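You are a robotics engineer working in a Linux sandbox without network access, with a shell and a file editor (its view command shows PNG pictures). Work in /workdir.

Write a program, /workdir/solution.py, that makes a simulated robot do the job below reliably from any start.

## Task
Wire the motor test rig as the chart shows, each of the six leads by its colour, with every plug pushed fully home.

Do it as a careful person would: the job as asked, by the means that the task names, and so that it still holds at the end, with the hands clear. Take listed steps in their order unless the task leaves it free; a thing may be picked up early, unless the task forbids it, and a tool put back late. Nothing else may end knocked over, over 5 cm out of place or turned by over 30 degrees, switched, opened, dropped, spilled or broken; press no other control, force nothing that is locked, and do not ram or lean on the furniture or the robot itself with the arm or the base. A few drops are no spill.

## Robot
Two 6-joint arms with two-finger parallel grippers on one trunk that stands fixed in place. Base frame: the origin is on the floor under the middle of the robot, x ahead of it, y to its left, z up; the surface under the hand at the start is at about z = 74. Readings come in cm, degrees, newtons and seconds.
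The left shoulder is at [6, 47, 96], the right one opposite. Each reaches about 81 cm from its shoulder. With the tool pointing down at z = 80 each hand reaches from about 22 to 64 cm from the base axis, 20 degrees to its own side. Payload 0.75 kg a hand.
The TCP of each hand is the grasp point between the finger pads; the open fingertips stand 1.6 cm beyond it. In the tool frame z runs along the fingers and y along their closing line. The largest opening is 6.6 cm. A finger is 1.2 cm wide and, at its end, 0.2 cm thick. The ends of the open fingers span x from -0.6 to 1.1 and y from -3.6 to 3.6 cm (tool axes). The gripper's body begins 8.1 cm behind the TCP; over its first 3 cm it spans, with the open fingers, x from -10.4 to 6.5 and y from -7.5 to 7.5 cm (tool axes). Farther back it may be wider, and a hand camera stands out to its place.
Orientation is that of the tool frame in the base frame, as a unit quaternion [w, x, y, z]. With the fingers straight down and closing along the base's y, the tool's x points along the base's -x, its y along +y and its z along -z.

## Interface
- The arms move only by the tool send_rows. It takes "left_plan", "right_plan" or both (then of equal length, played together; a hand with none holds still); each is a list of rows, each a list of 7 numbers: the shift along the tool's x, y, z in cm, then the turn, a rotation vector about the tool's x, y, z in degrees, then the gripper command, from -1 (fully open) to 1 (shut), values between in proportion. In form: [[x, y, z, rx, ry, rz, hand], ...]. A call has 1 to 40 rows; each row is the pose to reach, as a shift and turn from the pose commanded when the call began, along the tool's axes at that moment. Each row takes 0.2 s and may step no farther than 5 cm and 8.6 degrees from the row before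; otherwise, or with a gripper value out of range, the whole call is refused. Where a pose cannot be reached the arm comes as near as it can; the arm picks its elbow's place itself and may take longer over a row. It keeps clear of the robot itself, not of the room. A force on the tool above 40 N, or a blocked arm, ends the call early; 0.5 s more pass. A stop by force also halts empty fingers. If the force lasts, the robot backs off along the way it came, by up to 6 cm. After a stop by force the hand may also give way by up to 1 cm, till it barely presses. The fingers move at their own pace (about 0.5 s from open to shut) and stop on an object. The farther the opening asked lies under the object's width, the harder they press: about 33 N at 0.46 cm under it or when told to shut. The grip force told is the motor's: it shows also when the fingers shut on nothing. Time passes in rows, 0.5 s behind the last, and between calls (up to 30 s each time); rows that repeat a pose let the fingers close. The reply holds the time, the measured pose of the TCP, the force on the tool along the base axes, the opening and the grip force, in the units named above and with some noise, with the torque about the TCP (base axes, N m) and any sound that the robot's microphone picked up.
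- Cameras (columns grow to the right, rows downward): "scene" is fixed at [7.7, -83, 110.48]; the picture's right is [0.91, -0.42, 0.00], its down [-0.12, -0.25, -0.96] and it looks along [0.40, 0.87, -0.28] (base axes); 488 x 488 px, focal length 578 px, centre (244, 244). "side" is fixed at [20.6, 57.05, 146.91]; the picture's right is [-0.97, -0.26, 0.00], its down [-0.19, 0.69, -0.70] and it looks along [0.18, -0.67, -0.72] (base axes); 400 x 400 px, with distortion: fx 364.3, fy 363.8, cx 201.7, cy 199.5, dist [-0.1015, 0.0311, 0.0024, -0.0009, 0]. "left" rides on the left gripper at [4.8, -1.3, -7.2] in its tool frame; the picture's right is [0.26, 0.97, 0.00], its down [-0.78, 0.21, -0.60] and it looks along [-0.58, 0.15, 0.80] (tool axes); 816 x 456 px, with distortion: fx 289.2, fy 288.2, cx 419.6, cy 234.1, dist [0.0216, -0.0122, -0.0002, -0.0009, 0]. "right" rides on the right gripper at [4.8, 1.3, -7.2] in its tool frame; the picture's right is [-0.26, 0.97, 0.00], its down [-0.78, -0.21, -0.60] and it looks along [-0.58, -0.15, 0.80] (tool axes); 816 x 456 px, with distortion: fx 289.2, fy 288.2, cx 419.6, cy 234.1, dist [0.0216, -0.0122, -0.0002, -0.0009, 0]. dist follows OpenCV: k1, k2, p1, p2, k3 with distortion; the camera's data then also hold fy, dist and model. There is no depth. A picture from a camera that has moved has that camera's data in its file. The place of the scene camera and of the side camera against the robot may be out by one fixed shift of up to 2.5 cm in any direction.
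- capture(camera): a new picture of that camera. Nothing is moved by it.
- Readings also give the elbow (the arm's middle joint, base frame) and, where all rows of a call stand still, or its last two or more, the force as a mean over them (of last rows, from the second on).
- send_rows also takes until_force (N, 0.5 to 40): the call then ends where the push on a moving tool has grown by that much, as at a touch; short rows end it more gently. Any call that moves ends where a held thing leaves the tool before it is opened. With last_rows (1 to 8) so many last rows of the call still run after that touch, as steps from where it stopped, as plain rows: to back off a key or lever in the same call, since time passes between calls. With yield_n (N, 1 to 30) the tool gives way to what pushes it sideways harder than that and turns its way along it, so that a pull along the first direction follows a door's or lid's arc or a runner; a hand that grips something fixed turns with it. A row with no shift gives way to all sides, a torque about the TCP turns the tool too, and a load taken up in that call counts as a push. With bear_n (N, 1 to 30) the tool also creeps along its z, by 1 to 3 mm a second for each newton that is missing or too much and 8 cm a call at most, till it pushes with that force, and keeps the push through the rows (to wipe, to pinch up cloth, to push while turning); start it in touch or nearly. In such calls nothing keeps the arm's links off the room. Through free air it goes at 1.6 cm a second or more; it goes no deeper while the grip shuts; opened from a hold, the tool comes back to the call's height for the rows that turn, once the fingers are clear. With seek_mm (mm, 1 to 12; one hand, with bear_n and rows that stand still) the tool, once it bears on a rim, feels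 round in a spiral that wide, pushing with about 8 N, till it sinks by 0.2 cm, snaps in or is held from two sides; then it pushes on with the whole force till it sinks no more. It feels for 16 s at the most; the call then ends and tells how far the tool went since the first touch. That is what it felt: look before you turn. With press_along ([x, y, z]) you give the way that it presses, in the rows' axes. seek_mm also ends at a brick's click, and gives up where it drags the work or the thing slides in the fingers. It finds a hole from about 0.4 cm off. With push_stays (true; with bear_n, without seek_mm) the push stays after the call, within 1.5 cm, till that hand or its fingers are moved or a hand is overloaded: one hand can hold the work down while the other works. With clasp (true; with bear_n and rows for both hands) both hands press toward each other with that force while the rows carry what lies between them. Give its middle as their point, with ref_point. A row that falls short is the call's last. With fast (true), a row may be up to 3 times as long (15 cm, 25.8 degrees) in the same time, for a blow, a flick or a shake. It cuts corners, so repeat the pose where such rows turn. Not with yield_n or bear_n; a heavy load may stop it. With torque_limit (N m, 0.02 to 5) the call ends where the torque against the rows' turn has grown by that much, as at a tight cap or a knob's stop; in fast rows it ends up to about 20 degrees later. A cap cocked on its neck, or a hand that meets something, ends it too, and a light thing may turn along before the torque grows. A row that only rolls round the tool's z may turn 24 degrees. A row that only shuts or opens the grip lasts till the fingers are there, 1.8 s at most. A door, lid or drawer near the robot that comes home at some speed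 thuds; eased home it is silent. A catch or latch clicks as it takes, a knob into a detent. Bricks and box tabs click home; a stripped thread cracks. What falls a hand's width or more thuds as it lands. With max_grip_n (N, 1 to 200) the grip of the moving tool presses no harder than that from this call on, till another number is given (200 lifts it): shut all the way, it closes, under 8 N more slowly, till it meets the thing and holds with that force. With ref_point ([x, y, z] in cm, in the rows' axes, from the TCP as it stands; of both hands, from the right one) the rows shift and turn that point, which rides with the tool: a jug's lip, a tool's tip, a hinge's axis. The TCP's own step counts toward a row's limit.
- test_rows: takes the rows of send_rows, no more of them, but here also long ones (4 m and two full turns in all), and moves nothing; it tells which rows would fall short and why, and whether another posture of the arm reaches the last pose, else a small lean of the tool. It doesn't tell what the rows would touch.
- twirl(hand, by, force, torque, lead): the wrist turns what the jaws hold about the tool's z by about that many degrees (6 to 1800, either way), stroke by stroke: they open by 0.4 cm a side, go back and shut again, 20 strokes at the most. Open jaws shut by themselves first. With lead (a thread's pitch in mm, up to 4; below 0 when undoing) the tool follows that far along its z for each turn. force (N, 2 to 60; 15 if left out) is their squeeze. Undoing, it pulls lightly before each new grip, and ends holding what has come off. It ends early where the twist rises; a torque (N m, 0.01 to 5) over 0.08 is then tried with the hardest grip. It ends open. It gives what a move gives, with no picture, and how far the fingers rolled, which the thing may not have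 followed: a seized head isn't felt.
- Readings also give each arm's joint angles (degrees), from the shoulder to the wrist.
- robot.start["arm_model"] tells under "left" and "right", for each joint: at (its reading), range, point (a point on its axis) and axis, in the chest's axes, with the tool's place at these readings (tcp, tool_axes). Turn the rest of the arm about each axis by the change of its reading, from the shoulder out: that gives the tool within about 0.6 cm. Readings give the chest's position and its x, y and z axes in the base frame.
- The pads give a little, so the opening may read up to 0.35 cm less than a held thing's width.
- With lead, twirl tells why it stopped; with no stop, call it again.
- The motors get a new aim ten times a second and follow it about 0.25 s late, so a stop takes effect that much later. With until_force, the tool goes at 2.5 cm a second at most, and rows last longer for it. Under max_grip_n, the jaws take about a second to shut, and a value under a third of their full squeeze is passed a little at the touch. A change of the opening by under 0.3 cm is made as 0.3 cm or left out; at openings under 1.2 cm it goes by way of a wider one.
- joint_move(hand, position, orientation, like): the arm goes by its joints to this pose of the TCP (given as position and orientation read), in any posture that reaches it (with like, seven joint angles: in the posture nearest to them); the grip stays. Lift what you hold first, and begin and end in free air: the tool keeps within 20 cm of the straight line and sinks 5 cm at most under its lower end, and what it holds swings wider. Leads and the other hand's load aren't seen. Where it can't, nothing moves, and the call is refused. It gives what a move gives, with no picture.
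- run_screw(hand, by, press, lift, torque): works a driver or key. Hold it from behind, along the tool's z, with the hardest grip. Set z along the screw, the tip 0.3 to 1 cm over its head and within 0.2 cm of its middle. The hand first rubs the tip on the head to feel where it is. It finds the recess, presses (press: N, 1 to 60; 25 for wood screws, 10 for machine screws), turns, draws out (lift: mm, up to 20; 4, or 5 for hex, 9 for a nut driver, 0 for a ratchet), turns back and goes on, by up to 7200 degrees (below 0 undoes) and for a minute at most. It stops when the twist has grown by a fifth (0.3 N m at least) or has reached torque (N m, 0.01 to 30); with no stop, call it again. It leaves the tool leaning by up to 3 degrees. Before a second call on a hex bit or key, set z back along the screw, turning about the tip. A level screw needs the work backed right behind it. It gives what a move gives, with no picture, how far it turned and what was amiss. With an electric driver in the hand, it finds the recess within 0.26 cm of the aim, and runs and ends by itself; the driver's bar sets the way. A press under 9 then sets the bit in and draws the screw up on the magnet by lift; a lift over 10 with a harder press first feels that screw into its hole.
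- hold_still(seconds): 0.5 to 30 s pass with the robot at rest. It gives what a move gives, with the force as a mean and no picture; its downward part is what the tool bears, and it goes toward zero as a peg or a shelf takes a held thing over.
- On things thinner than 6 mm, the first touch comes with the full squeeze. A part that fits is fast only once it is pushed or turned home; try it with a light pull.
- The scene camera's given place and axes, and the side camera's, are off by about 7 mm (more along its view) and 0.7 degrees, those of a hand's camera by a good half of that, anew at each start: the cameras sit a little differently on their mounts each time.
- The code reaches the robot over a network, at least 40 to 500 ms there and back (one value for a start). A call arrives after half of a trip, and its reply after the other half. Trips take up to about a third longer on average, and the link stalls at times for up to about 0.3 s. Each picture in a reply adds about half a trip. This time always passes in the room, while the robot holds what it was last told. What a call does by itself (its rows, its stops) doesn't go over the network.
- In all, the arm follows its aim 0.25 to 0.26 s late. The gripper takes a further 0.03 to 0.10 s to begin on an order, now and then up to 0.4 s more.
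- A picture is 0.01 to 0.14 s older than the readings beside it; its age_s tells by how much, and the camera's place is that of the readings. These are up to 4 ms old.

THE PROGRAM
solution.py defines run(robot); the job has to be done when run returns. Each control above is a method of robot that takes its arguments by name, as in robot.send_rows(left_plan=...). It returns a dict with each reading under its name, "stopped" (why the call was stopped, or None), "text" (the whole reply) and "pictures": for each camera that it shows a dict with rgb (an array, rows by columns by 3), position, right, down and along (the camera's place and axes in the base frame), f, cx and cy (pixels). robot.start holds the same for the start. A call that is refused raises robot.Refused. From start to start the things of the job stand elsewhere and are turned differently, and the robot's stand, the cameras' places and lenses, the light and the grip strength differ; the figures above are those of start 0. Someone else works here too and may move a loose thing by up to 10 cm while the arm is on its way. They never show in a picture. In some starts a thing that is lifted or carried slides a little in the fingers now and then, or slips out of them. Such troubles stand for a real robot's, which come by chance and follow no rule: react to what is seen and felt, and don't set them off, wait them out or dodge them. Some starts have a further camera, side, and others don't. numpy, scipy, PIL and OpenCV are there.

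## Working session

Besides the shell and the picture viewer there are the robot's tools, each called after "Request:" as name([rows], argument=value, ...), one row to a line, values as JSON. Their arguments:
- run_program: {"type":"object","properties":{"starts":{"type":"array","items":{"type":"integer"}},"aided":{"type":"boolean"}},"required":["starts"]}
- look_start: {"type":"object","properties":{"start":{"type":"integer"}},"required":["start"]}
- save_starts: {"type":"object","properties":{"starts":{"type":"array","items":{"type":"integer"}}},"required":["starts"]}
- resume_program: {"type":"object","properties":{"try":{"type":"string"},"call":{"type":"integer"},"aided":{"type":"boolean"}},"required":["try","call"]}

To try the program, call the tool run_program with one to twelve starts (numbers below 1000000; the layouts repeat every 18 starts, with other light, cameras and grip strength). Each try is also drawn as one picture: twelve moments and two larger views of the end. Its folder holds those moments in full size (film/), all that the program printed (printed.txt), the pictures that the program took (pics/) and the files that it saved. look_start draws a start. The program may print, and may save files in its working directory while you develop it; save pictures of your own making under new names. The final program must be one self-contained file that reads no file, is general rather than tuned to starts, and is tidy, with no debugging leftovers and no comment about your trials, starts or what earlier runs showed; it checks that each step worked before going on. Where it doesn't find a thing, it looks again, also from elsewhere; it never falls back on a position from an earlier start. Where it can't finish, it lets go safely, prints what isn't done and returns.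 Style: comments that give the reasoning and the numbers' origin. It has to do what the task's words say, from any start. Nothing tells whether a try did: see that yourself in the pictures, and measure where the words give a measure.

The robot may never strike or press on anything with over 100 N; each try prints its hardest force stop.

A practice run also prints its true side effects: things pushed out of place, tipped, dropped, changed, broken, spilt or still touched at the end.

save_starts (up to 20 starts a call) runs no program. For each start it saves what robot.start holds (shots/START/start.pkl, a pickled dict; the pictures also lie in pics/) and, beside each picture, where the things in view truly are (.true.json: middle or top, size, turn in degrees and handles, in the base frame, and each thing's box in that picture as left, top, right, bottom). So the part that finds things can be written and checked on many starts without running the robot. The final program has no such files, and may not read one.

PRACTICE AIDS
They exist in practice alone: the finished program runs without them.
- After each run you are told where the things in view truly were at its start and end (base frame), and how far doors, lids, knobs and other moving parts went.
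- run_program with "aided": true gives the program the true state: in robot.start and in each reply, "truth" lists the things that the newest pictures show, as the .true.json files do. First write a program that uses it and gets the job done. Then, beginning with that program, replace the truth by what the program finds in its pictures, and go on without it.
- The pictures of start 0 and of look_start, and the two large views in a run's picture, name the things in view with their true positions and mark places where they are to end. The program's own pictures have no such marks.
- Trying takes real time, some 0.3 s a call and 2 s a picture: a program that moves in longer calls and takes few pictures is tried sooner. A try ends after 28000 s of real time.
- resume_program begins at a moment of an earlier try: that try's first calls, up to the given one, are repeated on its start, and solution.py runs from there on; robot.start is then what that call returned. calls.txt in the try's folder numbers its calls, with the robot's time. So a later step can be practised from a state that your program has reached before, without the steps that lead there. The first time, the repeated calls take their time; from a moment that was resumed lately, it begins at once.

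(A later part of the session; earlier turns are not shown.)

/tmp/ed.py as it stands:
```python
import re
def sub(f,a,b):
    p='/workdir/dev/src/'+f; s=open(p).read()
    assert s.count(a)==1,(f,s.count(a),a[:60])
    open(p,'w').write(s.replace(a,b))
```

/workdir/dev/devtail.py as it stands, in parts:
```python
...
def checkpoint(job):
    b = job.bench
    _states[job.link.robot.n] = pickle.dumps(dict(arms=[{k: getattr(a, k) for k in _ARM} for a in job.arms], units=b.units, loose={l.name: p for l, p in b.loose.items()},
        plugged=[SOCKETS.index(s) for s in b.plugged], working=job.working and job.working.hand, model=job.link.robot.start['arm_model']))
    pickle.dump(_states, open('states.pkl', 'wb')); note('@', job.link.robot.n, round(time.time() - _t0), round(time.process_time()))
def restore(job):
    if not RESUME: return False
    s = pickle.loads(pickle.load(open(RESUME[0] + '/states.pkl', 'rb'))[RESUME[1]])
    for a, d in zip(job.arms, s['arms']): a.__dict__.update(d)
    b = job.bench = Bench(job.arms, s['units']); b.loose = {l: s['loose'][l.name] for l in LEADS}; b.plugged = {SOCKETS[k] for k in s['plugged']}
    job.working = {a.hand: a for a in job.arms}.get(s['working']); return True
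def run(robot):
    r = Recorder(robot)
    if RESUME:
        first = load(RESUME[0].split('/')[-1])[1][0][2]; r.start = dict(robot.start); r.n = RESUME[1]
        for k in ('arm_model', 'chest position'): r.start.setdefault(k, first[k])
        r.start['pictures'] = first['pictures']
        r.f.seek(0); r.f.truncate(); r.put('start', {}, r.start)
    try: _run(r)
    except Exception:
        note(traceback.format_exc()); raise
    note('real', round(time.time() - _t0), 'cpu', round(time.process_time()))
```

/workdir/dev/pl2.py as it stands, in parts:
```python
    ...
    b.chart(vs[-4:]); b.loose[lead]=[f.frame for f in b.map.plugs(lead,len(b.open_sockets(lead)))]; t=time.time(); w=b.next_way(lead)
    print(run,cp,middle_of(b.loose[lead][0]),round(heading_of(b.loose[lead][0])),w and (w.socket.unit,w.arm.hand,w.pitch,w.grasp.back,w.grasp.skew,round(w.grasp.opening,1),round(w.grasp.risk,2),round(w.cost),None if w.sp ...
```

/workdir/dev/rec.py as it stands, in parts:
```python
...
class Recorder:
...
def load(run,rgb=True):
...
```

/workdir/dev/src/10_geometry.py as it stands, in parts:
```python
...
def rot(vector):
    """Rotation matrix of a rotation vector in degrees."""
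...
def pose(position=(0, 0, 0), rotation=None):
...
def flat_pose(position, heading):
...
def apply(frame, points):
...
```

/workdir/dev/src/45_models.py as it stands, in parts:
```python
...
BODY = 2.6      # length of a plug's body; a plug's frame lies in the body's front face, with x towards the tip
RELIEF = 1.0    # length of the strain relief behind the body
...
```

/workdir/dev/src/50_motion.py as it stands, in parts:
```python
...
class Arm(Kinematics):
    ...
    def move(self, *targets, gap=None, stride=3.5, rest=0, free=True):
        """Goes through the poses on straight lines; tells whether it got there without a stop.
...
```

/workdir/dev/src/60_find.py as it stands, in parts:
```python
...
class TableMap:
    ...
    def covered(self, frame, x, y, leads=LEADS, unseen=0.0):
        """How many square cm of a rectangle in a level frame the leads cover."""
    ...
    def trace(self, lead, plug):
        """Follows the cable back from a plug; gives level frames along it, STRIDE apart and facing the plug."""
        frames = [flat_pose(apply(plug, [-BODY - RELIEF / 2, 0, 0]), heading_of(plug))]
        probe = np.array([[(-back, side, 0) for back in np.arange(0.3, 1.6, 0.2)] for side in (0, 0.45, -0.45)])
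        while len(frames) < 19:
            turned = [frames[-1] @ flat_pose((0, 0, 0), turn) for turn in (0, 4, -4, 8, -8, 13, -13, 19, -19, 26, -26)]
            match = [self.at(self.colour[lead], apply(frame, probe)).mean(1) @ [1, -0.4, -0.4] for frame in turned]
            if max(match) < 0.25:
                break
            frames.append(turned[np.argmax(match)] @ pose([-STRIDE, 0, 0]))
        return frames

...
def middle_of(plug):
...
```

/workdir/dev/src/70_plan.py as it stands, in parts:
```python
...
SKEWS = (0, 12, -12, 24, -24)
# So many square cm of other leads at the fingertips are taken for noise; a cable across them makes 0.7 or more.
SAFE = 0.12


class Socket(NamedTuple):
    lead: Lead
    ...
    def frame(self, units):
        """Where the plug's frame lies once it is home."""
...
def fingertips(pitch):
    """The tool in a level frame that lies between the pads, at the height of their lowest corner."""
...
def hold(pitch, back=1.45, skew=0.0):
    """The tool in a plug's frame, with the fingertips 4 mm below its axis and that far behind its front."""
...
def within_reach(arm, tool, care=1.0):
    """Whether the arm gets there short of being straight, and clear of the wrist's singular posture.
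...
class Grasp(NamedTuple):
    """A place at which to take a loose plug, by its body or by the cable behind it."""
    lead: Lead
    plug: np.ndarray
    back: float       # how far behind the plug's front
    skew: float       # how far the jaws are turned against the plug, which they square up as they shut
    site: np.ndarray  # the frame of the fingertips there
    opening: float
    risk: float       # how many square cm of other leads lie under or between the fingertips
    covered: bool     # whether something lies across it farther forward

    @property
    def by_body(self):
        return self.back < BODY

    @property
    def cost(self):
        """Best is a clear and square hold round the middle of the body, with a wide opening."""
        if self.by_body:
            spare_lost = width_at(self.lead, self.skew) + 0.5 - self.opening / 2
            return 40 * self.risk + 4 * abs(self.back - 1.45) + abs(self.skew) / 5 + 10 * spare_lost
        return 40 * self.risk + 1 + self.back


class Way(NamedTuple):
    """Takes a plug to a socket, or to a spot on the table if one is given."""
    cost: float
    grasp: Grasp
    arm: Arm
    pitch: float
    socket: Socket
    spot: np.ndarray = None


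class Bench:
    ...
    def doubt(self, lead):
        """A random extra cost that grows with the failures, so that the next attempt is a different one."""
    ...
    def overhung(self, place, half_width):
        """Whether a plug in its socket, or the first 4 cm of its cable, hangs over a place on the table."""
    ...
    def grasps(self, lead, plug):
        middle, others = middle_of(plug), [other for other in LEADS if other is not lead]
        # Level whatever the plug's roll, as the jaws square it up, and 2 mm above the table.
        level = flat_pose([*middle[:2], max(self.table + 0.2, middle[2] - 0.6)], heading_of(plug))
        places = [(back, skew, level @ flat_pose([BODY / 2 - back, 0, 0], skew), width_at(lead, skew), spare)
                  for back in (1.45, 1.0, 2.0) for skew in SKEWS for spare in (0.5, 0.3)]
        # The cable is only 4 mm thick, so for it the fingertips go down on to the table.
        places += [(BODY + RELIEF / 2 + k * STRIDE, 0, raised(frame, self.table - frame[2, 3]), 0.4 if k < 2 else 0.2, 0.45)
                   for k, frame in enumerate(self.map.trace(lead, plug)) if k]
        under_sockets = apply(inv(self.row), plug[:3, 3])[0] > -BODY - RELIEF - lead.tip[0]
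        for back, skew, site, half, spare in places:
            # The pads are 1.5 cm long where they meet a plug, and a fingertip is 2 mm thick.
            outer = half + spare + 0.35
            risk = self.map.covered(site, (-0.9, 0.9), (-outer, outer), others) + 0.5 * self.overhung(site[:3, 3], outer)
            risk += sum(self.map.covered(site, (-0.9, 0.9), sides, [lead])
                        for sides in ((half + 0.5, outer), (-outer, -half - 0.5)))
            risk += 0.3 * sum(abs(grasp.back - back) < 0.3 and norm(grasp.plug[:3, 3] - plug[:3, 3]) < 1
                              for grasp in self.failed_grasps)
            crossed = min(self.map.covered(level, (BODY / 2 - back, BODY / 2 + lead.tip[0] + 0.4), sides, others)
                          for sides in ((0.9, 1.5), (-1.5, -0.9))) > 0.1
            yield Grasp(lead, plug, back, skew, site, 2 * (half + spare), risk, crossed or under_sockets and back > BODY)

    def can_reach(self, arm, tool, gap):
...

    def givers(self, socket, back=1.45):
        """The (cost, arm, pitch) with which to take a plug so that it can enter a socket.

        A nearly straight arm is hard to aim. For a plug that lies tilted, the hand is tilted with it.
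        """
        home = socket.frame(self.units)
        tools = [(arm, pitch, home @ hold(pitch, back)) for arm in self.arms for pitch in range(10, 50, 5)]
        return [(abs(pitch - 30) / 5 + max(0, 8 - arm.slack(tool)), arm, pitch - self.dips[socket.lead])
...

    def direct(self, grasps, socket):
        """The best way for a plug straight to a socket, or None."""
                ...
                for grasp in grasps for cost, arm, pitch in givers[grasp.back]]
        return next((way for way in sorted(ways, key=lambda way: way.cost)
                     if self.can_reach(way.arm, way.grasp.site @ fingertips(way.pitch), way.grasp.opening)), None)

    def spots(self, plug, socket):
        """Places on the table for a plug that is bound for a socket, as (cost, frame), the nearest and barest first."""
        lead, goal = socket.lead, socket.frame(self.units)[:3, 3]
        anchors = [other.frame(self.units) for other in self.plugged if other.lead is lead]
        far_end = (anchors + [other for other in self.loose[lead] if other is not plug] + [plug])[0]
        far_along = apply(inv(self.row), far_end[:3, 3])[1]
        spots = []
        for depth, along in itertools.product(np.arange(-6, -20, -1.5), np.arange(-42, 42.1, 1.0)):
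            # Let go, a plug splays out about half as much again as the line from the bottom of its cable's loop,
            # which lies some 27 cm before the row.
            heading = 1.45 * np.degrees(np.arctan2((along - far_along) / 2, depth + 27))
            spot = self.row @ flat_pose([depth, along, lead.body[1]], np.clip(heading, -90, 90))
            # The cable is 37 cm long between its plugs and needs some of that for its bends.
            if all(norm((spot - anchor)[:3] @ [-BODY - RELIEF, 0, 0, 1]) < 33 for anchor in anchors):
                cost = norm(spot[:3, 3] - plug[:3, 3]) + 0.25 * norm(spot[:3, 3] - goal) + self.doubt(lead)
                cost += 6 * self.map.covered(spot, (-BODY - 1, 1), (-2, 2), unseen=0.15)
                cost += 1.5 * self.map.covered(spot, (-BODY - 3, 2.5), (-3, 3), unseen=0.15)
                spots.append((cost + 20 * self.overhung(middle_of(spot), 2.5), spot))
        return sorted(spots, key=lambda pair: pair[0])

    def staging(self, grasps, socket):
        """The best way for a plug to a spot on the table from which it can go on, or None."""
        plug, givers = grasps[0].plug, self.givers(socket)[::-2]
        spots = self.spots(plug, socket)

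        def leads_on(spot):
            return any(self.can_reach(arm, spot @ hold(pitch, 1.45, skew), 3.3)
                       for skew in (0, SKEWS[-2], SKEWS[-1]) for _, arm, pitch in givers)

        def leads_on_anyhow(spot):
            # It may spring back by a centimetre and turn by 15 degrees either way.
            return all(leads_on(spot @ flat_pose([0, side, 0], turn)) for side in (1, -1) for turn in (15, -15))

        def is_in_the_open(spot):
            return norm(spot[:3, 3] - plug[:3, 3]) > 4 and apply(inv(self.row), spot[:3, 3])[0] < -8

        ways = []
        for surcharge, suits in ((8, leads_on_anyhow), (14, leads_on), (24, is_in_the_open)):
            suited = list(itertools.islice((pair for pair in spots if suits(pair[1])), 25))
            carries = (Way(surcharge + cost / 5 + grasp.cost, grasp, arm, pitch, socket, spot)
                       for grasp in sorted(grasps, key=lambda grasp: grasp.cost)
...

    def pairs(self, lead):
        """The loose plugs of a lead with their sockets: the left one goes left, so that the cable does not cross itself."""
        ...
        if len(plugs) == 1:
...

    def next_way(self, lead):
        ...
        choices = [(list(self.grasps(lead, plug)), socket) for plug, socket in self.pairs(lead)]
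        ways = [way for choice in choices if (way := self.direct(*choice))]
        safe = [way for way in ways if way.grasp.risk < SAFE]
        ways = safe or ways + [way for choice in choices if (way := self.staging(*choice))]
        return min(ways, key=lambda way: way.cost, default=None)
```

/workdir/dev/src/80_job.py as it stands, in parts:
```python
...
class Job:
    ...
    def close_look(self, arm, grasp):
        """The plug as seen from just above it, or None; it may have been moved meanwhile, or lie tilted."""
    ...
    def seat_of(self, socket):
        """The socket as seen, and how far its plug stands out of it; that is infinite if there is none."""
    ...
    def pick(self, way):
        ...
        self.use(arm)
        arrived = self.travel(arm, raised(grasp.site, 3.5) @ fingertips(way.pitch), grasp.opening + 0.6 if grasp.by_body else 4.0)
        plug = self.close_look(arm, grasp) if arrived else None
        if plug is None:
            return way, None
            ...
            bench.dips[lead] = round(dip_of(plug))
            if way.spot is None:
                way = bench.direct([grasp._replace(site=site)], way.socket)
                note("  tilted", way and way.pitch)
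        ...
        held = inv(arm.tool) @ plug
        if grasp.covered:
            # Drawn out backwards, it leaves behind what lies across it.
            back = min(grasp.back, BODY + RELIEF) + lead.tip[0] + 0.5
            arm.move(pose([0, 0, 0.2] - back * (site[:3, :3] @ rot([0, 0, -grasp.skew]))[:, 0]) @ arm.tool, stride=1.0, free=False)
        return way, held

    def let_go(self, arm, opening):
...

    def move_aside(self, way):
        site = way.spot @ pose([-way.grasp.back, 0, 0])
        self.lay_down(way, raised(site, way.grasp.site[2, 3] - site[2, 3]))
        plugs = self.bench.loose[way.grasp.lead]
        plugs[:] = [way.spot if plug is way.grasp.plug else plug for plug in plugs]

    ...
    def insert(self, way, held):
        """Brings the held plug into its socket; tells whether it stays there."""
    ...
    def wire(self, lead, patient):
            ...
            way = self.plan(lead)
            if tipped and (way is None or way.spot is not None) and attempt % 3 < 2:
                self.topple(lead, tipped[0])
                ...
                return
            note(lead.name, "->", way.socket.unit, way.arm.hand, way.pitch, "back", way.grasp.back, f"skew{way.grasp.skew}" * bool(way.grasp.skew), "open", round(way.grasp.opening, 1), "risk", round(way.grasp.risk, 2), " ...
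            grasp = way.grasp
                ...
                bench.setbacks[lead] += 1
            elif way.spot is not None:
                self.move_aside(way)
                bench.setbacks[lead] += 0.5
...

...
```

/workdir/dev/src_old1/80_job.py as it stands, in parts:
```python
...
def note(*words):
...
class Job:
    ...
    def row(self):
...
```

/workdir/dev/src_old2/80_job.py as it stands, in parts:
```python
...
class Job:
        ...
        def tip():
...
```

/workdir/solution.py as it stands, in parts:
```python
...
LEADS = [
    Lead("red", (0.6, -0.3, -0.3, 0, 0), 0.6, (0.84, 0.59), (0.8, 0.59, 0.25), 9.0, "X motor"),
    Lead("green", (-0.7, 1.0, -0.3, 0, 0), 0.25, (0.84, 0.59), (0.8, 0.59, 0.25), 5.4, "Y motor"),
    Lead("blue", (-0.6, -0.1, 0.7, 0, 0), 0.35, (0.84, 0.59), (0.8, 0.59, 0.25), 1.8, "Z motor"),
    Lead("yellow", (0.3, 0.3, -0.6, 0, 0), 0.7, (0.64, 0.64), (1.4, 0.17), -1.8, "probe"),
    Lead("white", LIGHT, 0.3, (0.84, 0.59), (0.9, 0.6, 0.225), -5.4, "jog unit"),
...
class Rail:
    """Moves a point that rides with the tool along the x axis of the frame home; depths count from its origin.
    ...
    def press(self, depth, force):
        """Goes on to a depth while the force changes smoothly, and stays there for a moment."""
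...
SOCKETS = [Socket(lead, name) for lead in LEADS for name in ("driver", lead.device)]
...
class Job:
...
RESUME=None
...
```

View /workdir/v/a.png

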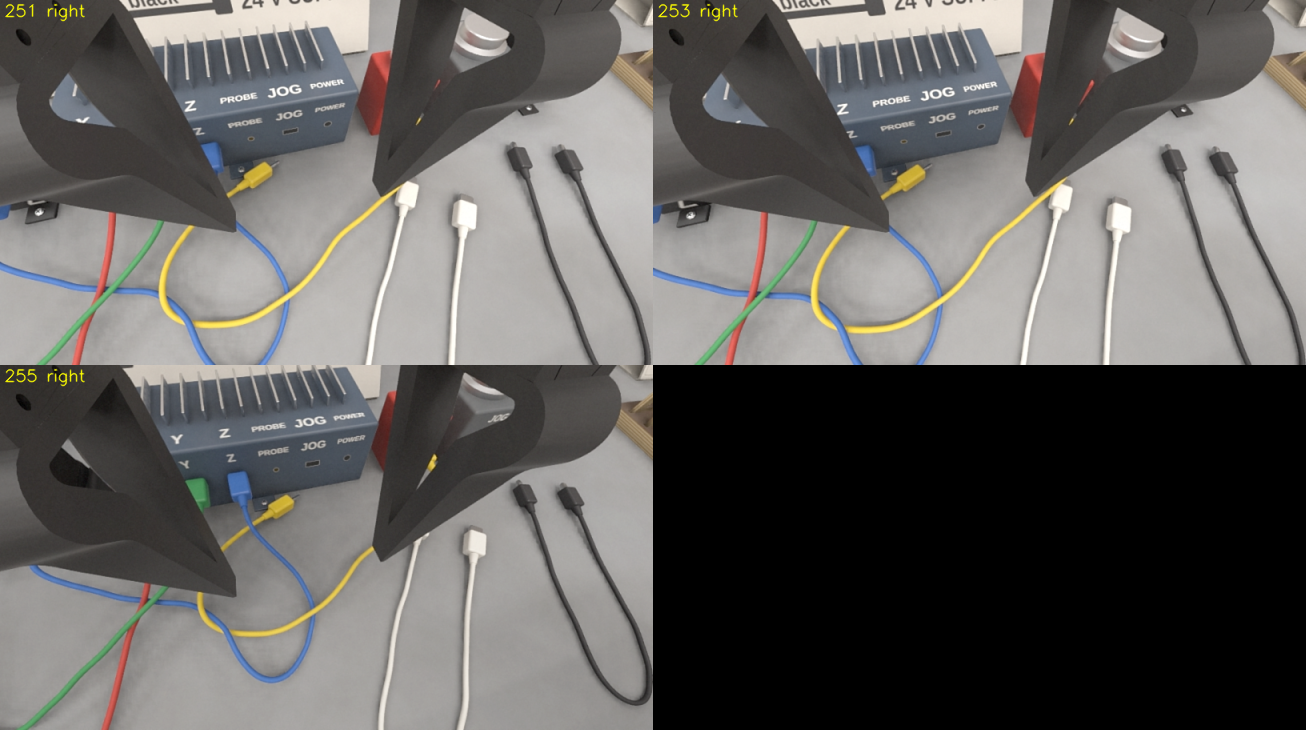

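```bash
cd /workdir/dev; cat > /tmp/e3.py <<'E'
import sys; sys.path.insert(0,'/tmp')
from ed import sub
f='70_plan.py'
sub(f,'''    covered: bool     # whether something lies across it farther forward
''','''    draw: float       # how far it is drawn back along the table before it is lifted
''')
sub(f,'''    @property
    def cost(self):
''','''    @property
    def drawn(self):
        """The shift that takes it out backwards from under what lies across it."""
        return pose([0, 0, 0.2] - self.draw * (self.site[:3, :3] @ rot([0, 0, -self.skew]))[:, 0])

    @property
    def cost(self):
''')
sub(f,'''    """Takes a plug to a socket, or to a spot on the table if one is given."""
''','''    """Takes a plug to a socket or to a spot on the table; with neither, it is only drawn back."""
''')
sub(f,'''    socket: Socket
    spot''','''    socket: Socket = None
    spot''')
sub(f,'''            yield Grasp(lead, plug, back, skew, site, 2 * (half + spare), risk, crossed or under_sockets and back > BODY)
''','''            draw = min(back, BODY + RELIEF) + lead.tip[0] + 0.5 if crossed or under_sockets and back > BODY else 0
            yield Grasp(lead, plug, back, skew, site, 2 * (half + spare), risk, draw)
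''')
sub(f,'''    def givers(self, socket, back=1.45):
''','''    def can_take(self, grasp, arm, pitch):
        tool = grasp.site @ fingertips(pitch)
        return self.can_reach(arm, tool, grasp.opening) and within_reach(arm, grasp.drawn @ tool, care=0.7)

    def takers(self, grasp):
        """The (arm, pitch) with which a grasp can be made, the handiest first."""
        pitches = (20, 10, 30, 0, 40) if grasp.by_body else (10, 0, 20, 30, 40)
        return [(arm, pitch) for pitch in pitches for arm in self.arms if self.can_take(grasp, arm, pitch)]

    def givers(self, socket, back=1.45):
''')
sub(f,'''        return next((way for way in sorted(ways, key=lambda way: way.cost)
                     if self.can_reach(way.arm, way.grasp.site @ fingertips(way.pitch), way.grasp.opening)), None)
''','''        return next((way for way in sorted(ways, key=lambda way: way.cost) if self.can_take(*way[1:4])), None)
''')
s=open('/workdir/dev/src/'+f).read()
i=s.index('    def spots(self'); j=s.index('    def pairs(self')
s=s[:i]+'''    def spots(self, plug, socket):
        """Places on the table from which a plug could go straight to a socket, as (cost, frame), the best first."""
        lead, givers, goal = socket.lead, self.givers(socket)[::-2], socket.frame(self.units)[:3, 3]
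        anchors = [other.frame(self.units) for other in self.plugged if other.lead is lead]
        far_end = (anchors + [other for other in self.loose[lead] if other is not plug] + [plug])[0]
        far_along = apply(inv(self.row), far_end[:3, 3])[1]

        def leads_on(frame):
            return any(self.can_reach(arm, frame @ hold(pitch, 1.45, skew), 3.3)
                       for skew in (0, *SKEWS[-2:]) for _, arm, pitch in givers)

        spots = []
        for depth, along in itertools.product(np.arange(-6, -20, -1.5), np.arange(-42, 42.1, 1.0)):
            # Let go, a plug splays out about half as much again as the line from the bottom of its cable's loop,
            # which lies some 27 cm before the row.
            heading = 1.45 * np.degrees(np.arctan2((along - far_along) / 2, depth + 27))
            spot = self.row @ flat_pose([depth, along, lead.body[1]], np.clip(heading, -90, 90))
            # The cable is 37 cm long between its plugs and needs some of that for its bends.
            taut = any(norm((spot - anchor)[:3] @ [-BODY - RELIEF, 0, 0, 1]) > 33.3 for anchor in anchors)
            if taut or norm(spot[:3, 3] - goal) > 24 or not leads_on(spot):
                continue
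            cost = norm(spot[:3, 3] - plug[:3, 3]) + 0.25 * norm(spot[:3, 3] - goal) + self.doubt(lead)
            cost += 6 * self.map.covered(spot, (-BODY - 1, 1), (-2, 2), unseen=0.15)
            cost += 1.5 * self.map.covered(spot, (-BODY - 3, 2.5), (-3, 3), unseen=0.15)
            cost += 20 * self.overhung(middle_of(spot), 2.5)
            # It may spring back by a centimetre and turn by 15 degrees either way.
            cost += 8 * sum(not leads_on(spot @ flat_pose([0, side, 0], turn)) for side in (1, -1) for turn in (15, -15))
            spots.append((cost, spot))
        return sorted(spots, key=lambda pair: pair[0])

    def staging(self, grasps, socket):
        """The best way for a plug to a spot from which it can go on to the socket, or None."""
        spots = self.spots(grasps[0].plug, socket)
        # On more than 5 cm of cable, a plug dangles too freely to be laid down where it is meant to go.
        grasps = sorted((grasp for grasp in grasps if grasp.back < DANGLING), key=lambda grasp: grasp.cost)
        ways = (Way(8 + cost / 5 + grasp.cost, grasp, arm, pitch, spot=spot) for grasp in grasps
                for (cost, spot), (arm, pitch) in itertools.product(spots, self.takers(grasp))
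                if self.can_reach(arm, spot @ hold(pitch, grasp.back), grasp.opening))
        return next(ways, None)

    def tug(self, grasps):
        """The best way to draw a plug out into the open by its cable, or None."""
        grasps = [grasp._replace(draw=7, opening=grasp.opening + 0.3) for grasp in grasps if not grasp.by_body]
        ways = [Way(30 + 40 * grasp.risk + grasp.back / 4 + self.doubt(grasp.lead), grasp, *taker)
                for grasp in grasps for taker in self.takers(grasp)[:1]]
        return min(ways, key=lambda way: way.cost, default=None)

'''+s[j:]
s=s.replace('''        ways = [way for choice in choices if (way := self.direct(*choice))]
        safe = [way for way in ways if way.grasp.risk < SAFE]
        ways = safe or ways + [way for choice in choices if (way := self.staging(*choice))]
        return min(ways, key=lambda way: way.cost, default=None)
''','''        ways = [self.direct(grasps, socket) for grasps, socket in choices]
        if any(way and way.grasp.risk < SAFE for way in ways):
            ways = [way for way in ways if way and way.grasp.risk < SAFE]
        else:
            ways += [way for grasps, socket in choices for way in (self.staging(grasps, socket), self.tug(grasps))]
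        return min(filter(None, ways), key=lambda way: way.cost, default=None)
''')
s=s.replace('''        # On more than 5 cm of cable, a plug dangles too freely to be laid down where it is meant to go.
''','')
s=s.replace('''SAFE = 0.12
''','''SAFE = 0.12
# Held farther back than this, on 5 cm of cable, a plug dangles too freely to be laid down at a chosen place.
DANGLING = BODY + RELIEF + 5
''')
open('/workdir/dev/src/'+f,'w').write(s)
sub('60_find.py','while len(frames) < 19:','while len(frames) < 34:')
f='80_job.py'
sub(f,'''        plug = self.close_look(arm, grasp) if arrived else None
''','''        plug = None if not arrived else self.close_look(arm, grasp) if grasp.back < DANGLING else grasp.plug
''')
sub(f,'''            if way.spot is None:
                way = bench.direct''','''            if way.socket:
                way = bench.direct''')
sub(f,'''        if grasp.covered:
            # Drawn out backwards, it leaves behind what lies across it.
            back = min(grasp.back, BODY + RELIEF) + lead.tip[0] + 0.5
            arm.move(pose([0, 0, 0.2] - back * (site[:3, :3] @ rot([0, 0, -grasp.skew]))[:, 0]) @ arm.tool, stride=1.0, free=False)
''','''        if grasp.draw:
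            arm.move(grasp.drawn @ arm.tool, stride=1.0, free=False)
''')
sub(f,'''    def move_aside(self, way):
''','''    def move_aside(self, way):
        if way.spot is None:
            self.let_go(way.arm, way.grasp.opening)
            return
''')
sub(f,'''(way is None or way.spot is not None) and attempt''','''(way is None or way.socket is None) and attempt''')
sub(f,'''            elif way.spot is not None:
                self.move_aside(way)''','''            elif way.socket is None:
                self.move_aside(way)''')
sub(f,'''note(lead.name, "->", way.socket.unit,''','''note(lead.name, "->", way.socket.unit if way.socket else "TUG" if way.spot is None else "",''')
sub(f,'''"covered" * int(way.grasp.covered)''','''"covered" * bool(way.grasp.draw)''')
E
python /tmp/e3.py; sed -i 's/(w.socket.unit,/(w.socket and w.socket.unit,/' pl2.py; export OMP_NUM_THREADS=1; python pl2.py
```

```text
016_start36 249 [49.69 -5.89 74.66] -64 (None, 'left', 20, 11.6, 0, 1.6, np.float32(0.0), 33, None) 1.7
016_start20 196 [51.34  2.61 74.79] -10 (None, 'left', 20, 3.6, 0, 1.7, np.float32(0.01), 16, (array([46.28, -6.88]), -40)) 1.3
016_start42 363 [ 44.52 -31.82  74.47] 15 ('driver', 'right', 15, 1.45, 0, np.float64(2.3), np.float32(0.01), 5, None) 0.1
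016_start39 193 [48.21 19.96 74.28] 19 (None, 'left', 40, 1.45, 0, np.float64(2.7), np.float32(0.0), 22, (array([ 47.86, -10.93]), -63)) 0.5
016_start39 209 [40.82 -7.37 74.44] -82 (None, 'right', 20, 1.0, 0, np.float64(2.7), np.float32(0.0), 16, (array([ 44.86, -10.95]), -71)) 0.6
016_start33 156 [48.67  3.36 74.46] -26 (None, 'left', 20, 1.45, 0, np.float64(2.7), np.float32(0.01), 14, (array([46.43, -0.21]), -37)) 0.7
016_start49 191 [50.32 17.57 73.77] 16 (None, 'left', 20, 1.45, 0, np.float64(2.7), np.float32(0.15), 25, (array([36.25, -9.03]), -90)) 0.8
```

```bash
cd /workdir/dev; cat > mk.py <<'E'
"""builds a development solution.py: the parts + recorder + log + checkpoints.  mk.py [try:call[:hack file]]... for resumes"""
import glob,sys
from rec import load
src=''.join(open(f).read()+'\n\n' for f in sorted(glob.glob('/workdir/dev/src/*.py')))
C=[]
for a in sys.argv[1:]:
    run,call,*hack=a.split(':'); call=int(call); d,L=load(run); first=open(d+'/log.txt').readline().split(); base=int(first[1]) if first[0]=='@' else 0
    r=next(r for _,_,r in L[call-base::-1] if 'left_position' in r)
    C.append((r['left_position']+r['right_position'],d,call,open(hack[0]).read() if hack else ''))
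src+=f'CANDIDATES={C!r}\n'+open('/workdir/dev/devtail.py').read()
open('/workdir/solution.py','w').write(src)
E
python - <<'E'
p='/workdir/dev/devtail.py'; s=open(p).read()
s=s.replace('''def run(robot):
    r = Recorder(robot)
''','''RESUME = None
def run(robot):
    global RESUME
    if CANDIDATES:
        here = np.r_[robot.start['left_position'], robot.start['right_position']]
        _, *RESUME = min(CANDIDATES, key=lambda c: norm(here - c[0])); exec(RESUME[2], globals())
    r = Recorder(robot)
''')
s=s.replace("model=job.link.robot.start['arm_model']))","dips={l.name: d for l, d in b.dips.items()}))")
s=s.replace("    job.working = {a.hand","    b.dips.update({l: s.get('dips', {}).get(l.name, 0) for l in LEADS})\n    job.working = {a.hand")
open(p,'w').write(s)
E
cat > hack_half.py <<'E'
_push = Rail.push_home; _wire_all = Job.wire_all; _count = [0]
def push_home(self):
    _count[0] += 1
    if _count[0] in (1, 2, 4):
        self.press(0.55, 8); self.press(self.tip[0] - 0.1, 0); note('  HALF'); return True
    return _push(self)
Rail.push_home = push_home
def wire_all(self):
    for s in SOCKETS[-2:]: self.seat_of(s)
    return _wire_all(self)
Job.wire_all = wire_all
E
cat > hack_restate.py <<'E'
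_wire_all = Job.wire_all
def wire_all(self):
    for s in SOCKETS[-3:-1]: self.seat_of(s)
    return _wire_all(self)
Job.wire_all = wire_all
E
python mk.py 016_start36:249 016_start20:196 016_start42:552:hack_restate.py 016_start39:193:hack_half.py; python -c "import ast;ast.parse(open('/workdir/solution.py').read())"
```

```text
(no output)
```

Request:
resume_program(try="016_start39", call=193)

```text
start 39: the program ran to its end; ended at 1047 s after 428 calls; force stops 0; side effects: none; picture: runs/017_start39/film.png
truly, at the start (base frame, cm): red lead middle [39.4, 6.7, 74.3]; red plug middle [51.2, 9.1, 74.6], turned -92.0 degrees; red plug middle [51.0, 3.5, 74.6], turned -92.0 degrees; green lead middle [36.0, 18.7, 74.3]; green plug middle [46.1, 25.1, 74.6], turned -71.0 degrees; green plug middle [47.9, 19.8, 74.6], turned -71.0 degrees; blue lead middle [35.1, -3.4, 74.4]; blue plug middle [46.5, -0.8, 74.6], turned -90.0 degrees; blue plug middle [46.9, -4.9, 74.6], turned -85.0 degrees; yellow lead middle [38.5, -8.8, 74.3]; yellow plug middle [50.5, -11.5, 74.6], turned -115.0 degrees; yellow plug middle [48.0, -16.5, 74.6], turned -116.0 degrees; white lead middle [28.7, -27.5, 74.3]; white plug middle [40.0, -23.4, 74.6], turned -84.0 degrees; white plug middle [40.6, -29.0, 74.6], turned -84.0 degrees; black lead middle [26.2, -41.7, 74.2]
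truly, at the end (base frame, cm): red lead middle [44.3, 7.8, 75.5]; red plug middle [55.1, 15.5, 78.0], turned -90.0 degrees; red plug middle [55.0, -0.8, 77.9], turned -95.0 degrees; green lead middle [46.2, 9.6, 76.4]; green plug middle [55.1, 23.5, 78.0], turned -89.0 degrees; green plug middle [55.1, -4.6, 78.0], turned -91.0 degrees; blue lead middle [44.3, -0.8, 75.6]; blue plug middle [55.0, 7.4, 77.9], turned -89.0 degrees; blue plug middle [55.1, -8.2, 78.0], turned -90.0 degrees; yellow lead middle [44.1, -19.3, 75.9]; yellow plug middle [55.3, -11.8, 78.0], turned -90.0 degrees; yellow plug middle [55.4, -27.0, 77.9], turned -90.0 degrees; white lead middle [44.6, -25.8, 76.0]; white plug middle [55.1, -15.4, 77.9], turned -89.0 degrees; white plug middle [55.1, -35.5, 78.0], turned -90.0 degrees; black lead middle [45.8, -32.4, 76.1]
```

Request:
resume_program(try="016_start36", call=249)

```text
start 36: the program ran to its end; ended at 1087 s after 411 calls; force stops 0; side effects: none; picture: runs/018_start36/film.png
truly, at the start (base frame, cm): red lead middle [28.5, 16.4, 74.3]; red plug middle [40.5, 16.6, 74.6], turned -103.0 degrees; red plug middle [39.3, 11.1, 74.6], turned -103.0 degrees; green lead middle [31.8, 25.3, 74.3]; green plug middle [43.6, 27.2, 74.6], turned -94.0 degrees; green plug middle [43.2, 21.6, 74.6], turned -94.0 degrees; blue lead middle [34.4, -3.6, 74.5]; blue plug middle [43.2, 4.6, 74.6], turned -64.0 degrees; blue plug middle [45.7, -0.1, 74.6], turned -57.0 degrees; yellow lead middle [33.6, -7.5, 74.5]; yellow plug middle [46.1, -9.4, 74.6], turned -112.0 degrees; yellow plug middle [43.0, -14.6, 74.6], turned -108.0 degrees; white lead middle [32.7, -15.5, 74.3]; white plug middle [43.7,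 -20.1, 74.6], turned -126.0 degrees; white plug middle [40.4, -24.6, 74.6], turned -126.0 degrees; black lead middle [32.4, -33.3, 74.3]
truly, at the end (base frame, cm): red lead middle [39.3, 12.8, 76.0]; red plug middle [50.1, 20.5, 78.0], turned -90.0 degrees; red plug middle [50.1, 4.0, 78.0], turned -90.0 degrees; green lead middle [41.0, 14.7, 76.7]; green plug middle [50.0, 28.4, 78.0], turned -86.0 degrees; green plug middle [50.1, 0.4, 78.0], turned -90.0 degrees; blue lead middle [40.9, 1.6, 76.6]; blue plug middle [50.0, 12.3, 77.9], turned -85.0 degrees; blue plug middle [50.1, -3.2, 77.9], turned -90.0 degrees; yellow lead middle [41.0, -10.1, 76.9]; yellow plug middle [50.4, -6.8, 78.0], turned -90.0 degrees; yellow plug middle [50.3, -22.0, 78.0], turned -90.0 degrees; white lead middle [39.7, -21.3, 76.1]; white plug middle [50.1, -10.4, 77.9], turned -89.0 degrees; white plug middle [50.1, -30.5, 78.0], turned -91.0 degrees; black lead middle [40.8, -27.2, 76.3]
```

Request:
resume_program(try="016_start42", call=552)

```text
start 42: the program ran to its end; ended at 1026 s after 79 calls; force stops 1, the hardest at 49 N; side effects: none; picture: runs/019_start42/film.png
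truly, at the start (base frame, cm): red lead middle [33.7, 1.9, 74.3]; red plug middle [45.6, 1.0, 74.6], turned -108.0 degrees; red plug middle [43.9, -4.3, 74.6], turned -108.0 degrees; green lead middle [35.0, 19.1, 74.3]; green plug middle [46.7, 17.0, 74.6], turned -113.0 degrees; green plug middle [44.5, 11.8, 74.6], turned -113.0 degrees; blue lead middle [34.3, -14.8, 74.3]; blue plug middle [45.8, -11.6, 74.6], turned -88.0 degrees; blue plug middle [46.0, -17.2, 74.6], turned -88.0 degrees; yellow lead middle [32.2, -26.4, 74.3]; yellow plug middle [43.8, -22.5, 74.6], turned -85.0 degrees; yellow plug middle [44.3, -28.0, 74.6], turned -85.0 degrees; white lead middle [33.9, -35.3, 75.7]; white plug middle [45.1, -32.8, 74.8], turned -150.0 degrees; white plug middle [45.4, -37.8, 74.8], turned -14.0 degrees; black lead middle [34.1, -40.3, 74.4]
truly, at the end (base frame, cm): red lead middle [39.2, -2.6, 75.9]; red plug middle [50.1, 5.5, 78.0], turned -90.0 degrees; red plug middle [50.1, -11.0, 78.1], turned -91.0 degrees; green lead middle [41.1, -0.6, 76.6]; green plug middle [50.1, 13.5, 78.0], turned -89.0 degrees; green plug middle [50.1, -14.6, 78.0], turned -90.0 degrees; blue lead middle [39.1, -10.3, 75.8]; blue plug middle [50.1, -2.5, 77.9], turned -90.0 degrees; blue plug middle [50.1, -18.2, 78.0], turned -91.0 degrees; yellow lead middle [44.4, -33.6, 77.7]; yellow plug middle [50.4, -21.8, 78.0], turned -90.0 degrees; yellow plug middle [50.3, -37.0, 78.0], turned -90.0 degrees; white lead middle [41.7, -35.8, 76.3]; white plug middle [50.1, -25.5, 78.0], turned 92.0 degrees; white plug middle [50.1, -45.5, 78.0], turned 90.0 degrees; black lead middle [40.8, -41.7, 76.0]
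```

```bash
cd /workdir/dev; for r in 017_start39 018_start36 019_start42; do echo == $r; python lg.py $r | cut -c1-520; done
```

```text
== 017_start39
 s0.74 blad:0.12/-0.18 s0.86 blas:0.09/-0.23
@198 green1(48,20 19°) | L30  STAGE [ 43.36 -10.95] -75 | h0.85.. g1.58
@216 green1(43,-9 -81°) | R20 b1.0  STAGE [38.85 -8.98] -88 | h0.92.. g1.58
@231 green1(39,-7 -91°) | R20  STAGE [ 43.36 -10.95] -75 | h0.95.. g1.58
@245 green1(43,-9 -83°) | R20 b1.0  STAGE [37.35 -8.98] -90 | h0.94. g1.58
@258 green1(37,-7 -95°) | R20  STAGE [ 43.36 -10.95] -75 | h0.94.. g1.58
@272 green1(43,-9 -81°) | R20 b1.0  STAGE [38.85 -8.98] -88 | h0.93..... g1.58
@289 green1(39,-8 -90°) | driver R35 skew24 o3.1 r0.06 | h0.9.. g1.6 i0.67 a0.67 s0.85 A.. 8:0.26 0:0.26 HALF
@311 yellow1(48,-16 -26°)(51,-11 -27°) | probe R30 o2.3 | h0.8..... g1.18 i0.59 a0.57 s0.86 A.. 8:0.65 0:0.76 HALF
@335 yellow1(51,-12 19°) | driver R30 o2.3 | h0.79... g1.18 i0.58 a0.57 s0.81 A... 8:0.58 14:1.45* 0:1.46
@359 white1(41,-29 7°)(40,-23 6°) | jog unit R15 | h0.86.. g1.58 i0.63 a0.62 s0.7 A... 8:0.47 0:0.47 HALF
@381 white1(41,-23 6°) | R10 b5.1 o1.3 covered STAGE [ 47.9 -19.93] 34 | h0.73... g0.2
@396 white1(47,-21 33°) | driver R20 | h0.84.. d0.35 g1.58 i0.46 a0.49 s0.83 A..... 8:0.44 14:0.93* 0:0.94
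@422 black4(39,-40 16°)(39,-27 28° r-37) | supply R10 b2.0 o2.3 | h0.81.. g1.18 i0.64 a0.57 s0.98 A... 8:0.48 14:0.93* 0:0.9
@451 black1(39,-27 26°) | driver R15 o2.3 r0.06 | h0.78.. d0.92 g2.23 FAILED pick
@460 black2(40,-26 76°) | driver R30 o2.3 r0.01 | h0.64. g1.19 i0.75 a0.71 s0.81 A... 8:0.59 14:1.11* 0:1.09
@485 s0.89 blas:0.67/-0.02 s0.79 whij:0.86/-0.48... d0.22 reseat 1.58 14:0.89* 0:0.87 s0.77 whij:0.87/-0.01 s0.83 yelp:0.98/-0.87... reseat 1.19 14:1.47* 0:1.46 s0.83 yelp:0.97/-0.04 s0.68 blad:0.81/-0.02 s0.66 whid:0.93/-0.03 s0.76 yeld:0.95/-0.09 s0.83 blud:0.95/-0.04 s0.85 gred:0.0/-0.0 s0.9 redd:0.98/0.02 s0.67 bluZ:0.95/-0.05 s0.71 redX:0.91/0.01 s0.67 greY:0.91/0.03
@534 green3(53,-4 -29°) | driver R40 skew24 o3.5 | h0.72^9 tilted 36... d1.18 g3.35 FAILED pick
@550 green1(53,-3 -32°) | L20 b5.6 o1.3 covered STAGE [ 44.86 -10.95] -71 | h0.9. g0.22
@567 green1(45,-9 -70°) | driver R26 skew12 o3.0 | h0.84^7... g1.6 i0.69 a0.69 s0.83 A..... 8:0.49 14:0.94* 0:0.93
@595 s0.87 blas:0.65/-0.04 s0.76 whij:0.85/-0.02 s0.83 yelp:0.96/-0.04 s0.74 blad:0.81/-0.01 s0.64 whid:0.92/-0.06 s0.72 yeld:0.96/-0.08 s0.79 blud:0.97/-0.04 s0.83 gred:0.98/-0.03 s0.92 redd:0.94/-0.19 s0.69 bluZ:0.94/-0.04 s0.7 redX:0.93/0.03 s0.68 greY:0.89/0.04 OPEN [] t 1046.9 call 621 real 1135 cpu 29 
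== 018_start36
@249 yellow1(50,-6 -64°) | TUG L20 b11.1 o1.6 covered |..... g0.17
@267 yellow4(49,3 -28° r-39) | L10 b8.1 o1.3 r0.22 covered STAGE [42.42 13.59] 65 | h0.37 FAILED pick
@284 yellow1(49,3 -13°) | L30 b3.6 o1.7 r1.36 covered STAGE [42.42 13.59] 65 | h0.58^18..... g1.67 FAILED pick
@298 yellow1(49,4 -13°) | TUG L10 b10.6 o1.6 r0.4 covered |. d0.23 g0.31
@308 yellow2(45,7 14°) | R30 b4.1 o1.3 covered STAGE [42.59 2.59] 50 | h0.67.. d0.30 g0.2
@326 yellow1(43,0 14°) | driver R30 b2.0 o2.3 | h0.73^12 tilted 18. g1.19 i0.54 a0.53 s0.84 A.. 8:0.84 14:1.54* 0:1.5
@349 white1(41,-24 -35°)(44,-20 -35°) | jog unit R30 | h0.85.. g1.56 i0.52 a0.54 s0.8 A.. 8:0.33 14:0.88* 0:0.9
@371 white1(45,-20 13°) | driver R20 b2.0 skew24 o3.5 r0.04 covered | h0.85.. g1.6 i0.27 AGAIN0.45(0.31,0.17,3.59) a0.47 s0.79 A.... 8:0.13 14:0.33 0:0.32 W A... 8:0.18 14:0.4 0:0.37 W i0.34 AGAIN0.66(-0.38,0.72,-22.66) a0.7 s0.84 A.. 8:0.21 14:0.33 0:0.19 W A..... 8:0.26 14:0.64 20:1.29 26:1.33 32:1.27 40:1.37 0:-3.11 W MISS 429 [ 3.95  2.54  1.35  2.05  4.95 -2.83] [ 4.11  2.92 -2.9   2.28  4.82  0.66] RESTATE [-0.03 -0.75  2.06  1.69  1.75  0.73]  axes: [[1.0, 0.0, 0.0], [0.0, 1.0, 0.0], [0.0, 0.0, 1.0]] M i0.4 
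@440 white1(46,-21 -34°) | R10 b4.1 o1.3 STAGE [ 43.05 -25.4 ] 11 | h0.73.. g0.2
@454 white1(46,-24 -6°) | driver R30 o2.3 | h0.84.. g1.6 i0.51 a0.51 s0.78 A..... 8:0.36 14:0.76 STOP 478 stopped in row 5 (right hand): the arm was blocked; the commanded pose is now the measured one 20:0.81*
@480 black1(44,-39 -9°)(45,-33 -16°) | driver R30 o2.3 | h0.65.. g1.19 i0.63 a0.57 s0.78 A..... 8:0.57 14:1.13* 0:1.12
@505 black1(44,-38 -50°) | supply R20 o2.3 | h0.79... g1.19 i0.64 a0.55 s0.96 A.. 8:0.49 14:1.0* 0:0.98
@528 s0.83 blas:0.73/0.03 s0.81 whij:0.87/-0.0 s0.8 yelp:0.95/-0.07 s0.7 blad:0.78/0.01 s0.72 whid:0.9/-0.07 s0.8 yeld:0.98/-0.06 s0.86 blud:0.95/-0.05 s0.72 gred:0.0/0.0 s0.71 redd:0.06/0.03 s0.67 bluZ:0.93/-0.15 s0.67 redX:0.94/0.02 s0.7 greY:0.9/-0.07
@553 red8(49,4 -22°) | driver L30 b2.0 o2.3 r0.12 | h0.84.. d0.44 g1.56 i0.66 a0.66 s0.9 A.... 8:0.24 14:0.79 20:1.53* 0:1.62
@592 green3(46,4 3°) | L20 b4.1 o1.3 covered STAGE [44.14 -0.38] -53 | h0.88.. d0.23 g0.2
@610 green1(44,1 -40°) | driver L30 | h0.83.. g1.56 i0.66 a0.66 s0.83 A.. 8:0.46 14:0.98* 0:0.93
@633 s0.85 blas:0.72/0.01 s0.84 whij:0.87/-0.01 s0.8 yelp:0.95/-0.09 s0.63 blad:0.78/-0.0 s0.69 whid:0.89/-0.06 s0.78 yeld:0.97/-0.06 s0.84 blud:0.95/-0.05 s0.72 gred:0.94/0.0 s0.7 redd:0.97/-0.03 s0.66 bluZ:0.94/-0.16 s0.67 redX:0.94/0.02 s0.7 greY:0.93/-0.08 OPEN [] t 1086.6 call 660 real 1333 cpu 45 
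== 019_start42
 MISS 553 [ 0.95 -0.72 -0.76  1.45  2.59 -0.32] [-0.16 -1.28  0.13  0.6   4.08 -1.02] RESTATE [ 0.64 -0.4   0.36  0.54  1.2  -0.03]  axes: [[1.0, 0.0, 0.0], [0.0, 1.0, 0.0], [0.0, 0.0, 1.0]] stops so far: 1, the hardest at 49 N s0.76 whij:0.15/0.04 s0.72 blad:0.82/-0.03
@558 white1(45,-46 -25°) | jog unit R20 | h0.62^23 tilted None FAILED pick
@562 white1(45,-46 -25°) | R20 b1.0  STAGE [ 36.21 -52.08] -70 | h0.69^24..... d0.21 g1.6
@581 white1(36,-51 -72°) | jog unit R-3 b2.0 | h0.89^11 tilted 9.. g1.6 i0.55 a0.59 s0.76 A.. 8:0.44 14:0.91* 0:0.9
@605 s0.82 blas:0.56/-0.02 s0.77 whij:0.85/-0.0 s0.76 yelp:0.72/-0.03 s0.64 blad:0.8/-0.01 s0.65 whid:0.92/-0.0 s0.71 yeld:0.96/-0.04 s0.81 blud:0.95/-0.04 s0.85 gred:0.96/-0.01 s0.89 redd:0.95/-0.03 s0.71 bluZ:0.94/0.01 s0.69 redX:0.93/0.02 s0.67 greY:0.94/0.01 OPEN [] t 1025.7 call 631 real 1116 cpu 8 
```

```bash
cd /workdir/dev; python pv.py 017_start39 a 3 0.6 218:220 233:235 247:249 260:262 274:276 291:294; python pv.py 018_start36 b 4 0.46 267:349; python cl.py 018_start36 284 347 | grep -v capture | awk '{print}' | cut -c1-150 | awk -F'[][]' '{split($6,f,","); n=sqrt(f[1]^2+f[2]^2+f[3]^2); if (n>14) print}'
```

```text
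292 send l 9 [ 0.72 -0.22  1.55  0.28 -0.45 -0.08  0.48]  [46.45, 2.75, 78.75] [-11.3, 13.4, 17.4] 1.84   
293 send l 9 [ 0.79  0.45  0.8  -0.05  0.02 -0.05  0.48]  [46.41, 2.76, 78.46] [-13.4, 16.4, 22.0] 1.8   
294 send l 9 [ 0.65  0.45  0.58 -0.04  0.02 -0.04  0.48]  [46.33, 2.78, 78.27] [-11.7, 13.0, 25.4] 1.77   
295 send l 9 [ 0.5   0.48  0.46 -0.03  0.01 -0.03  0.48]  [46.29, 3.06, 76.89] [-0.7, 2.9, 13.7] 1.7   pop
296 send l 9 [-0.19  0.12 -0.56  0.01 -0.01  0.    0.48]  [45.49, 4.09, 75.99] [-6.2, 9.4, 10.0] 1.67   pop
306 send l 8 [ 6.58  0.39 -2.77  0.96 -0.66  0.01  1.  ]  [36.61, 6.25, 77.22] [16.8, -3.6, -0.7] 0.31   
307 send l 1 [ 0.    0.    0.   -0.    0.    0.    0.52]  [36.04, 6.0, 77.14] [14.9, -0.3, -1.1] 1.56   
346 send r 5 [-3.09 -1.35  0.83  0.5  -1.14  1.71  1.  ]  [50.02, -8.35, 78.54] [-23.4, -4.3, -1.2] 1.19   snap
```

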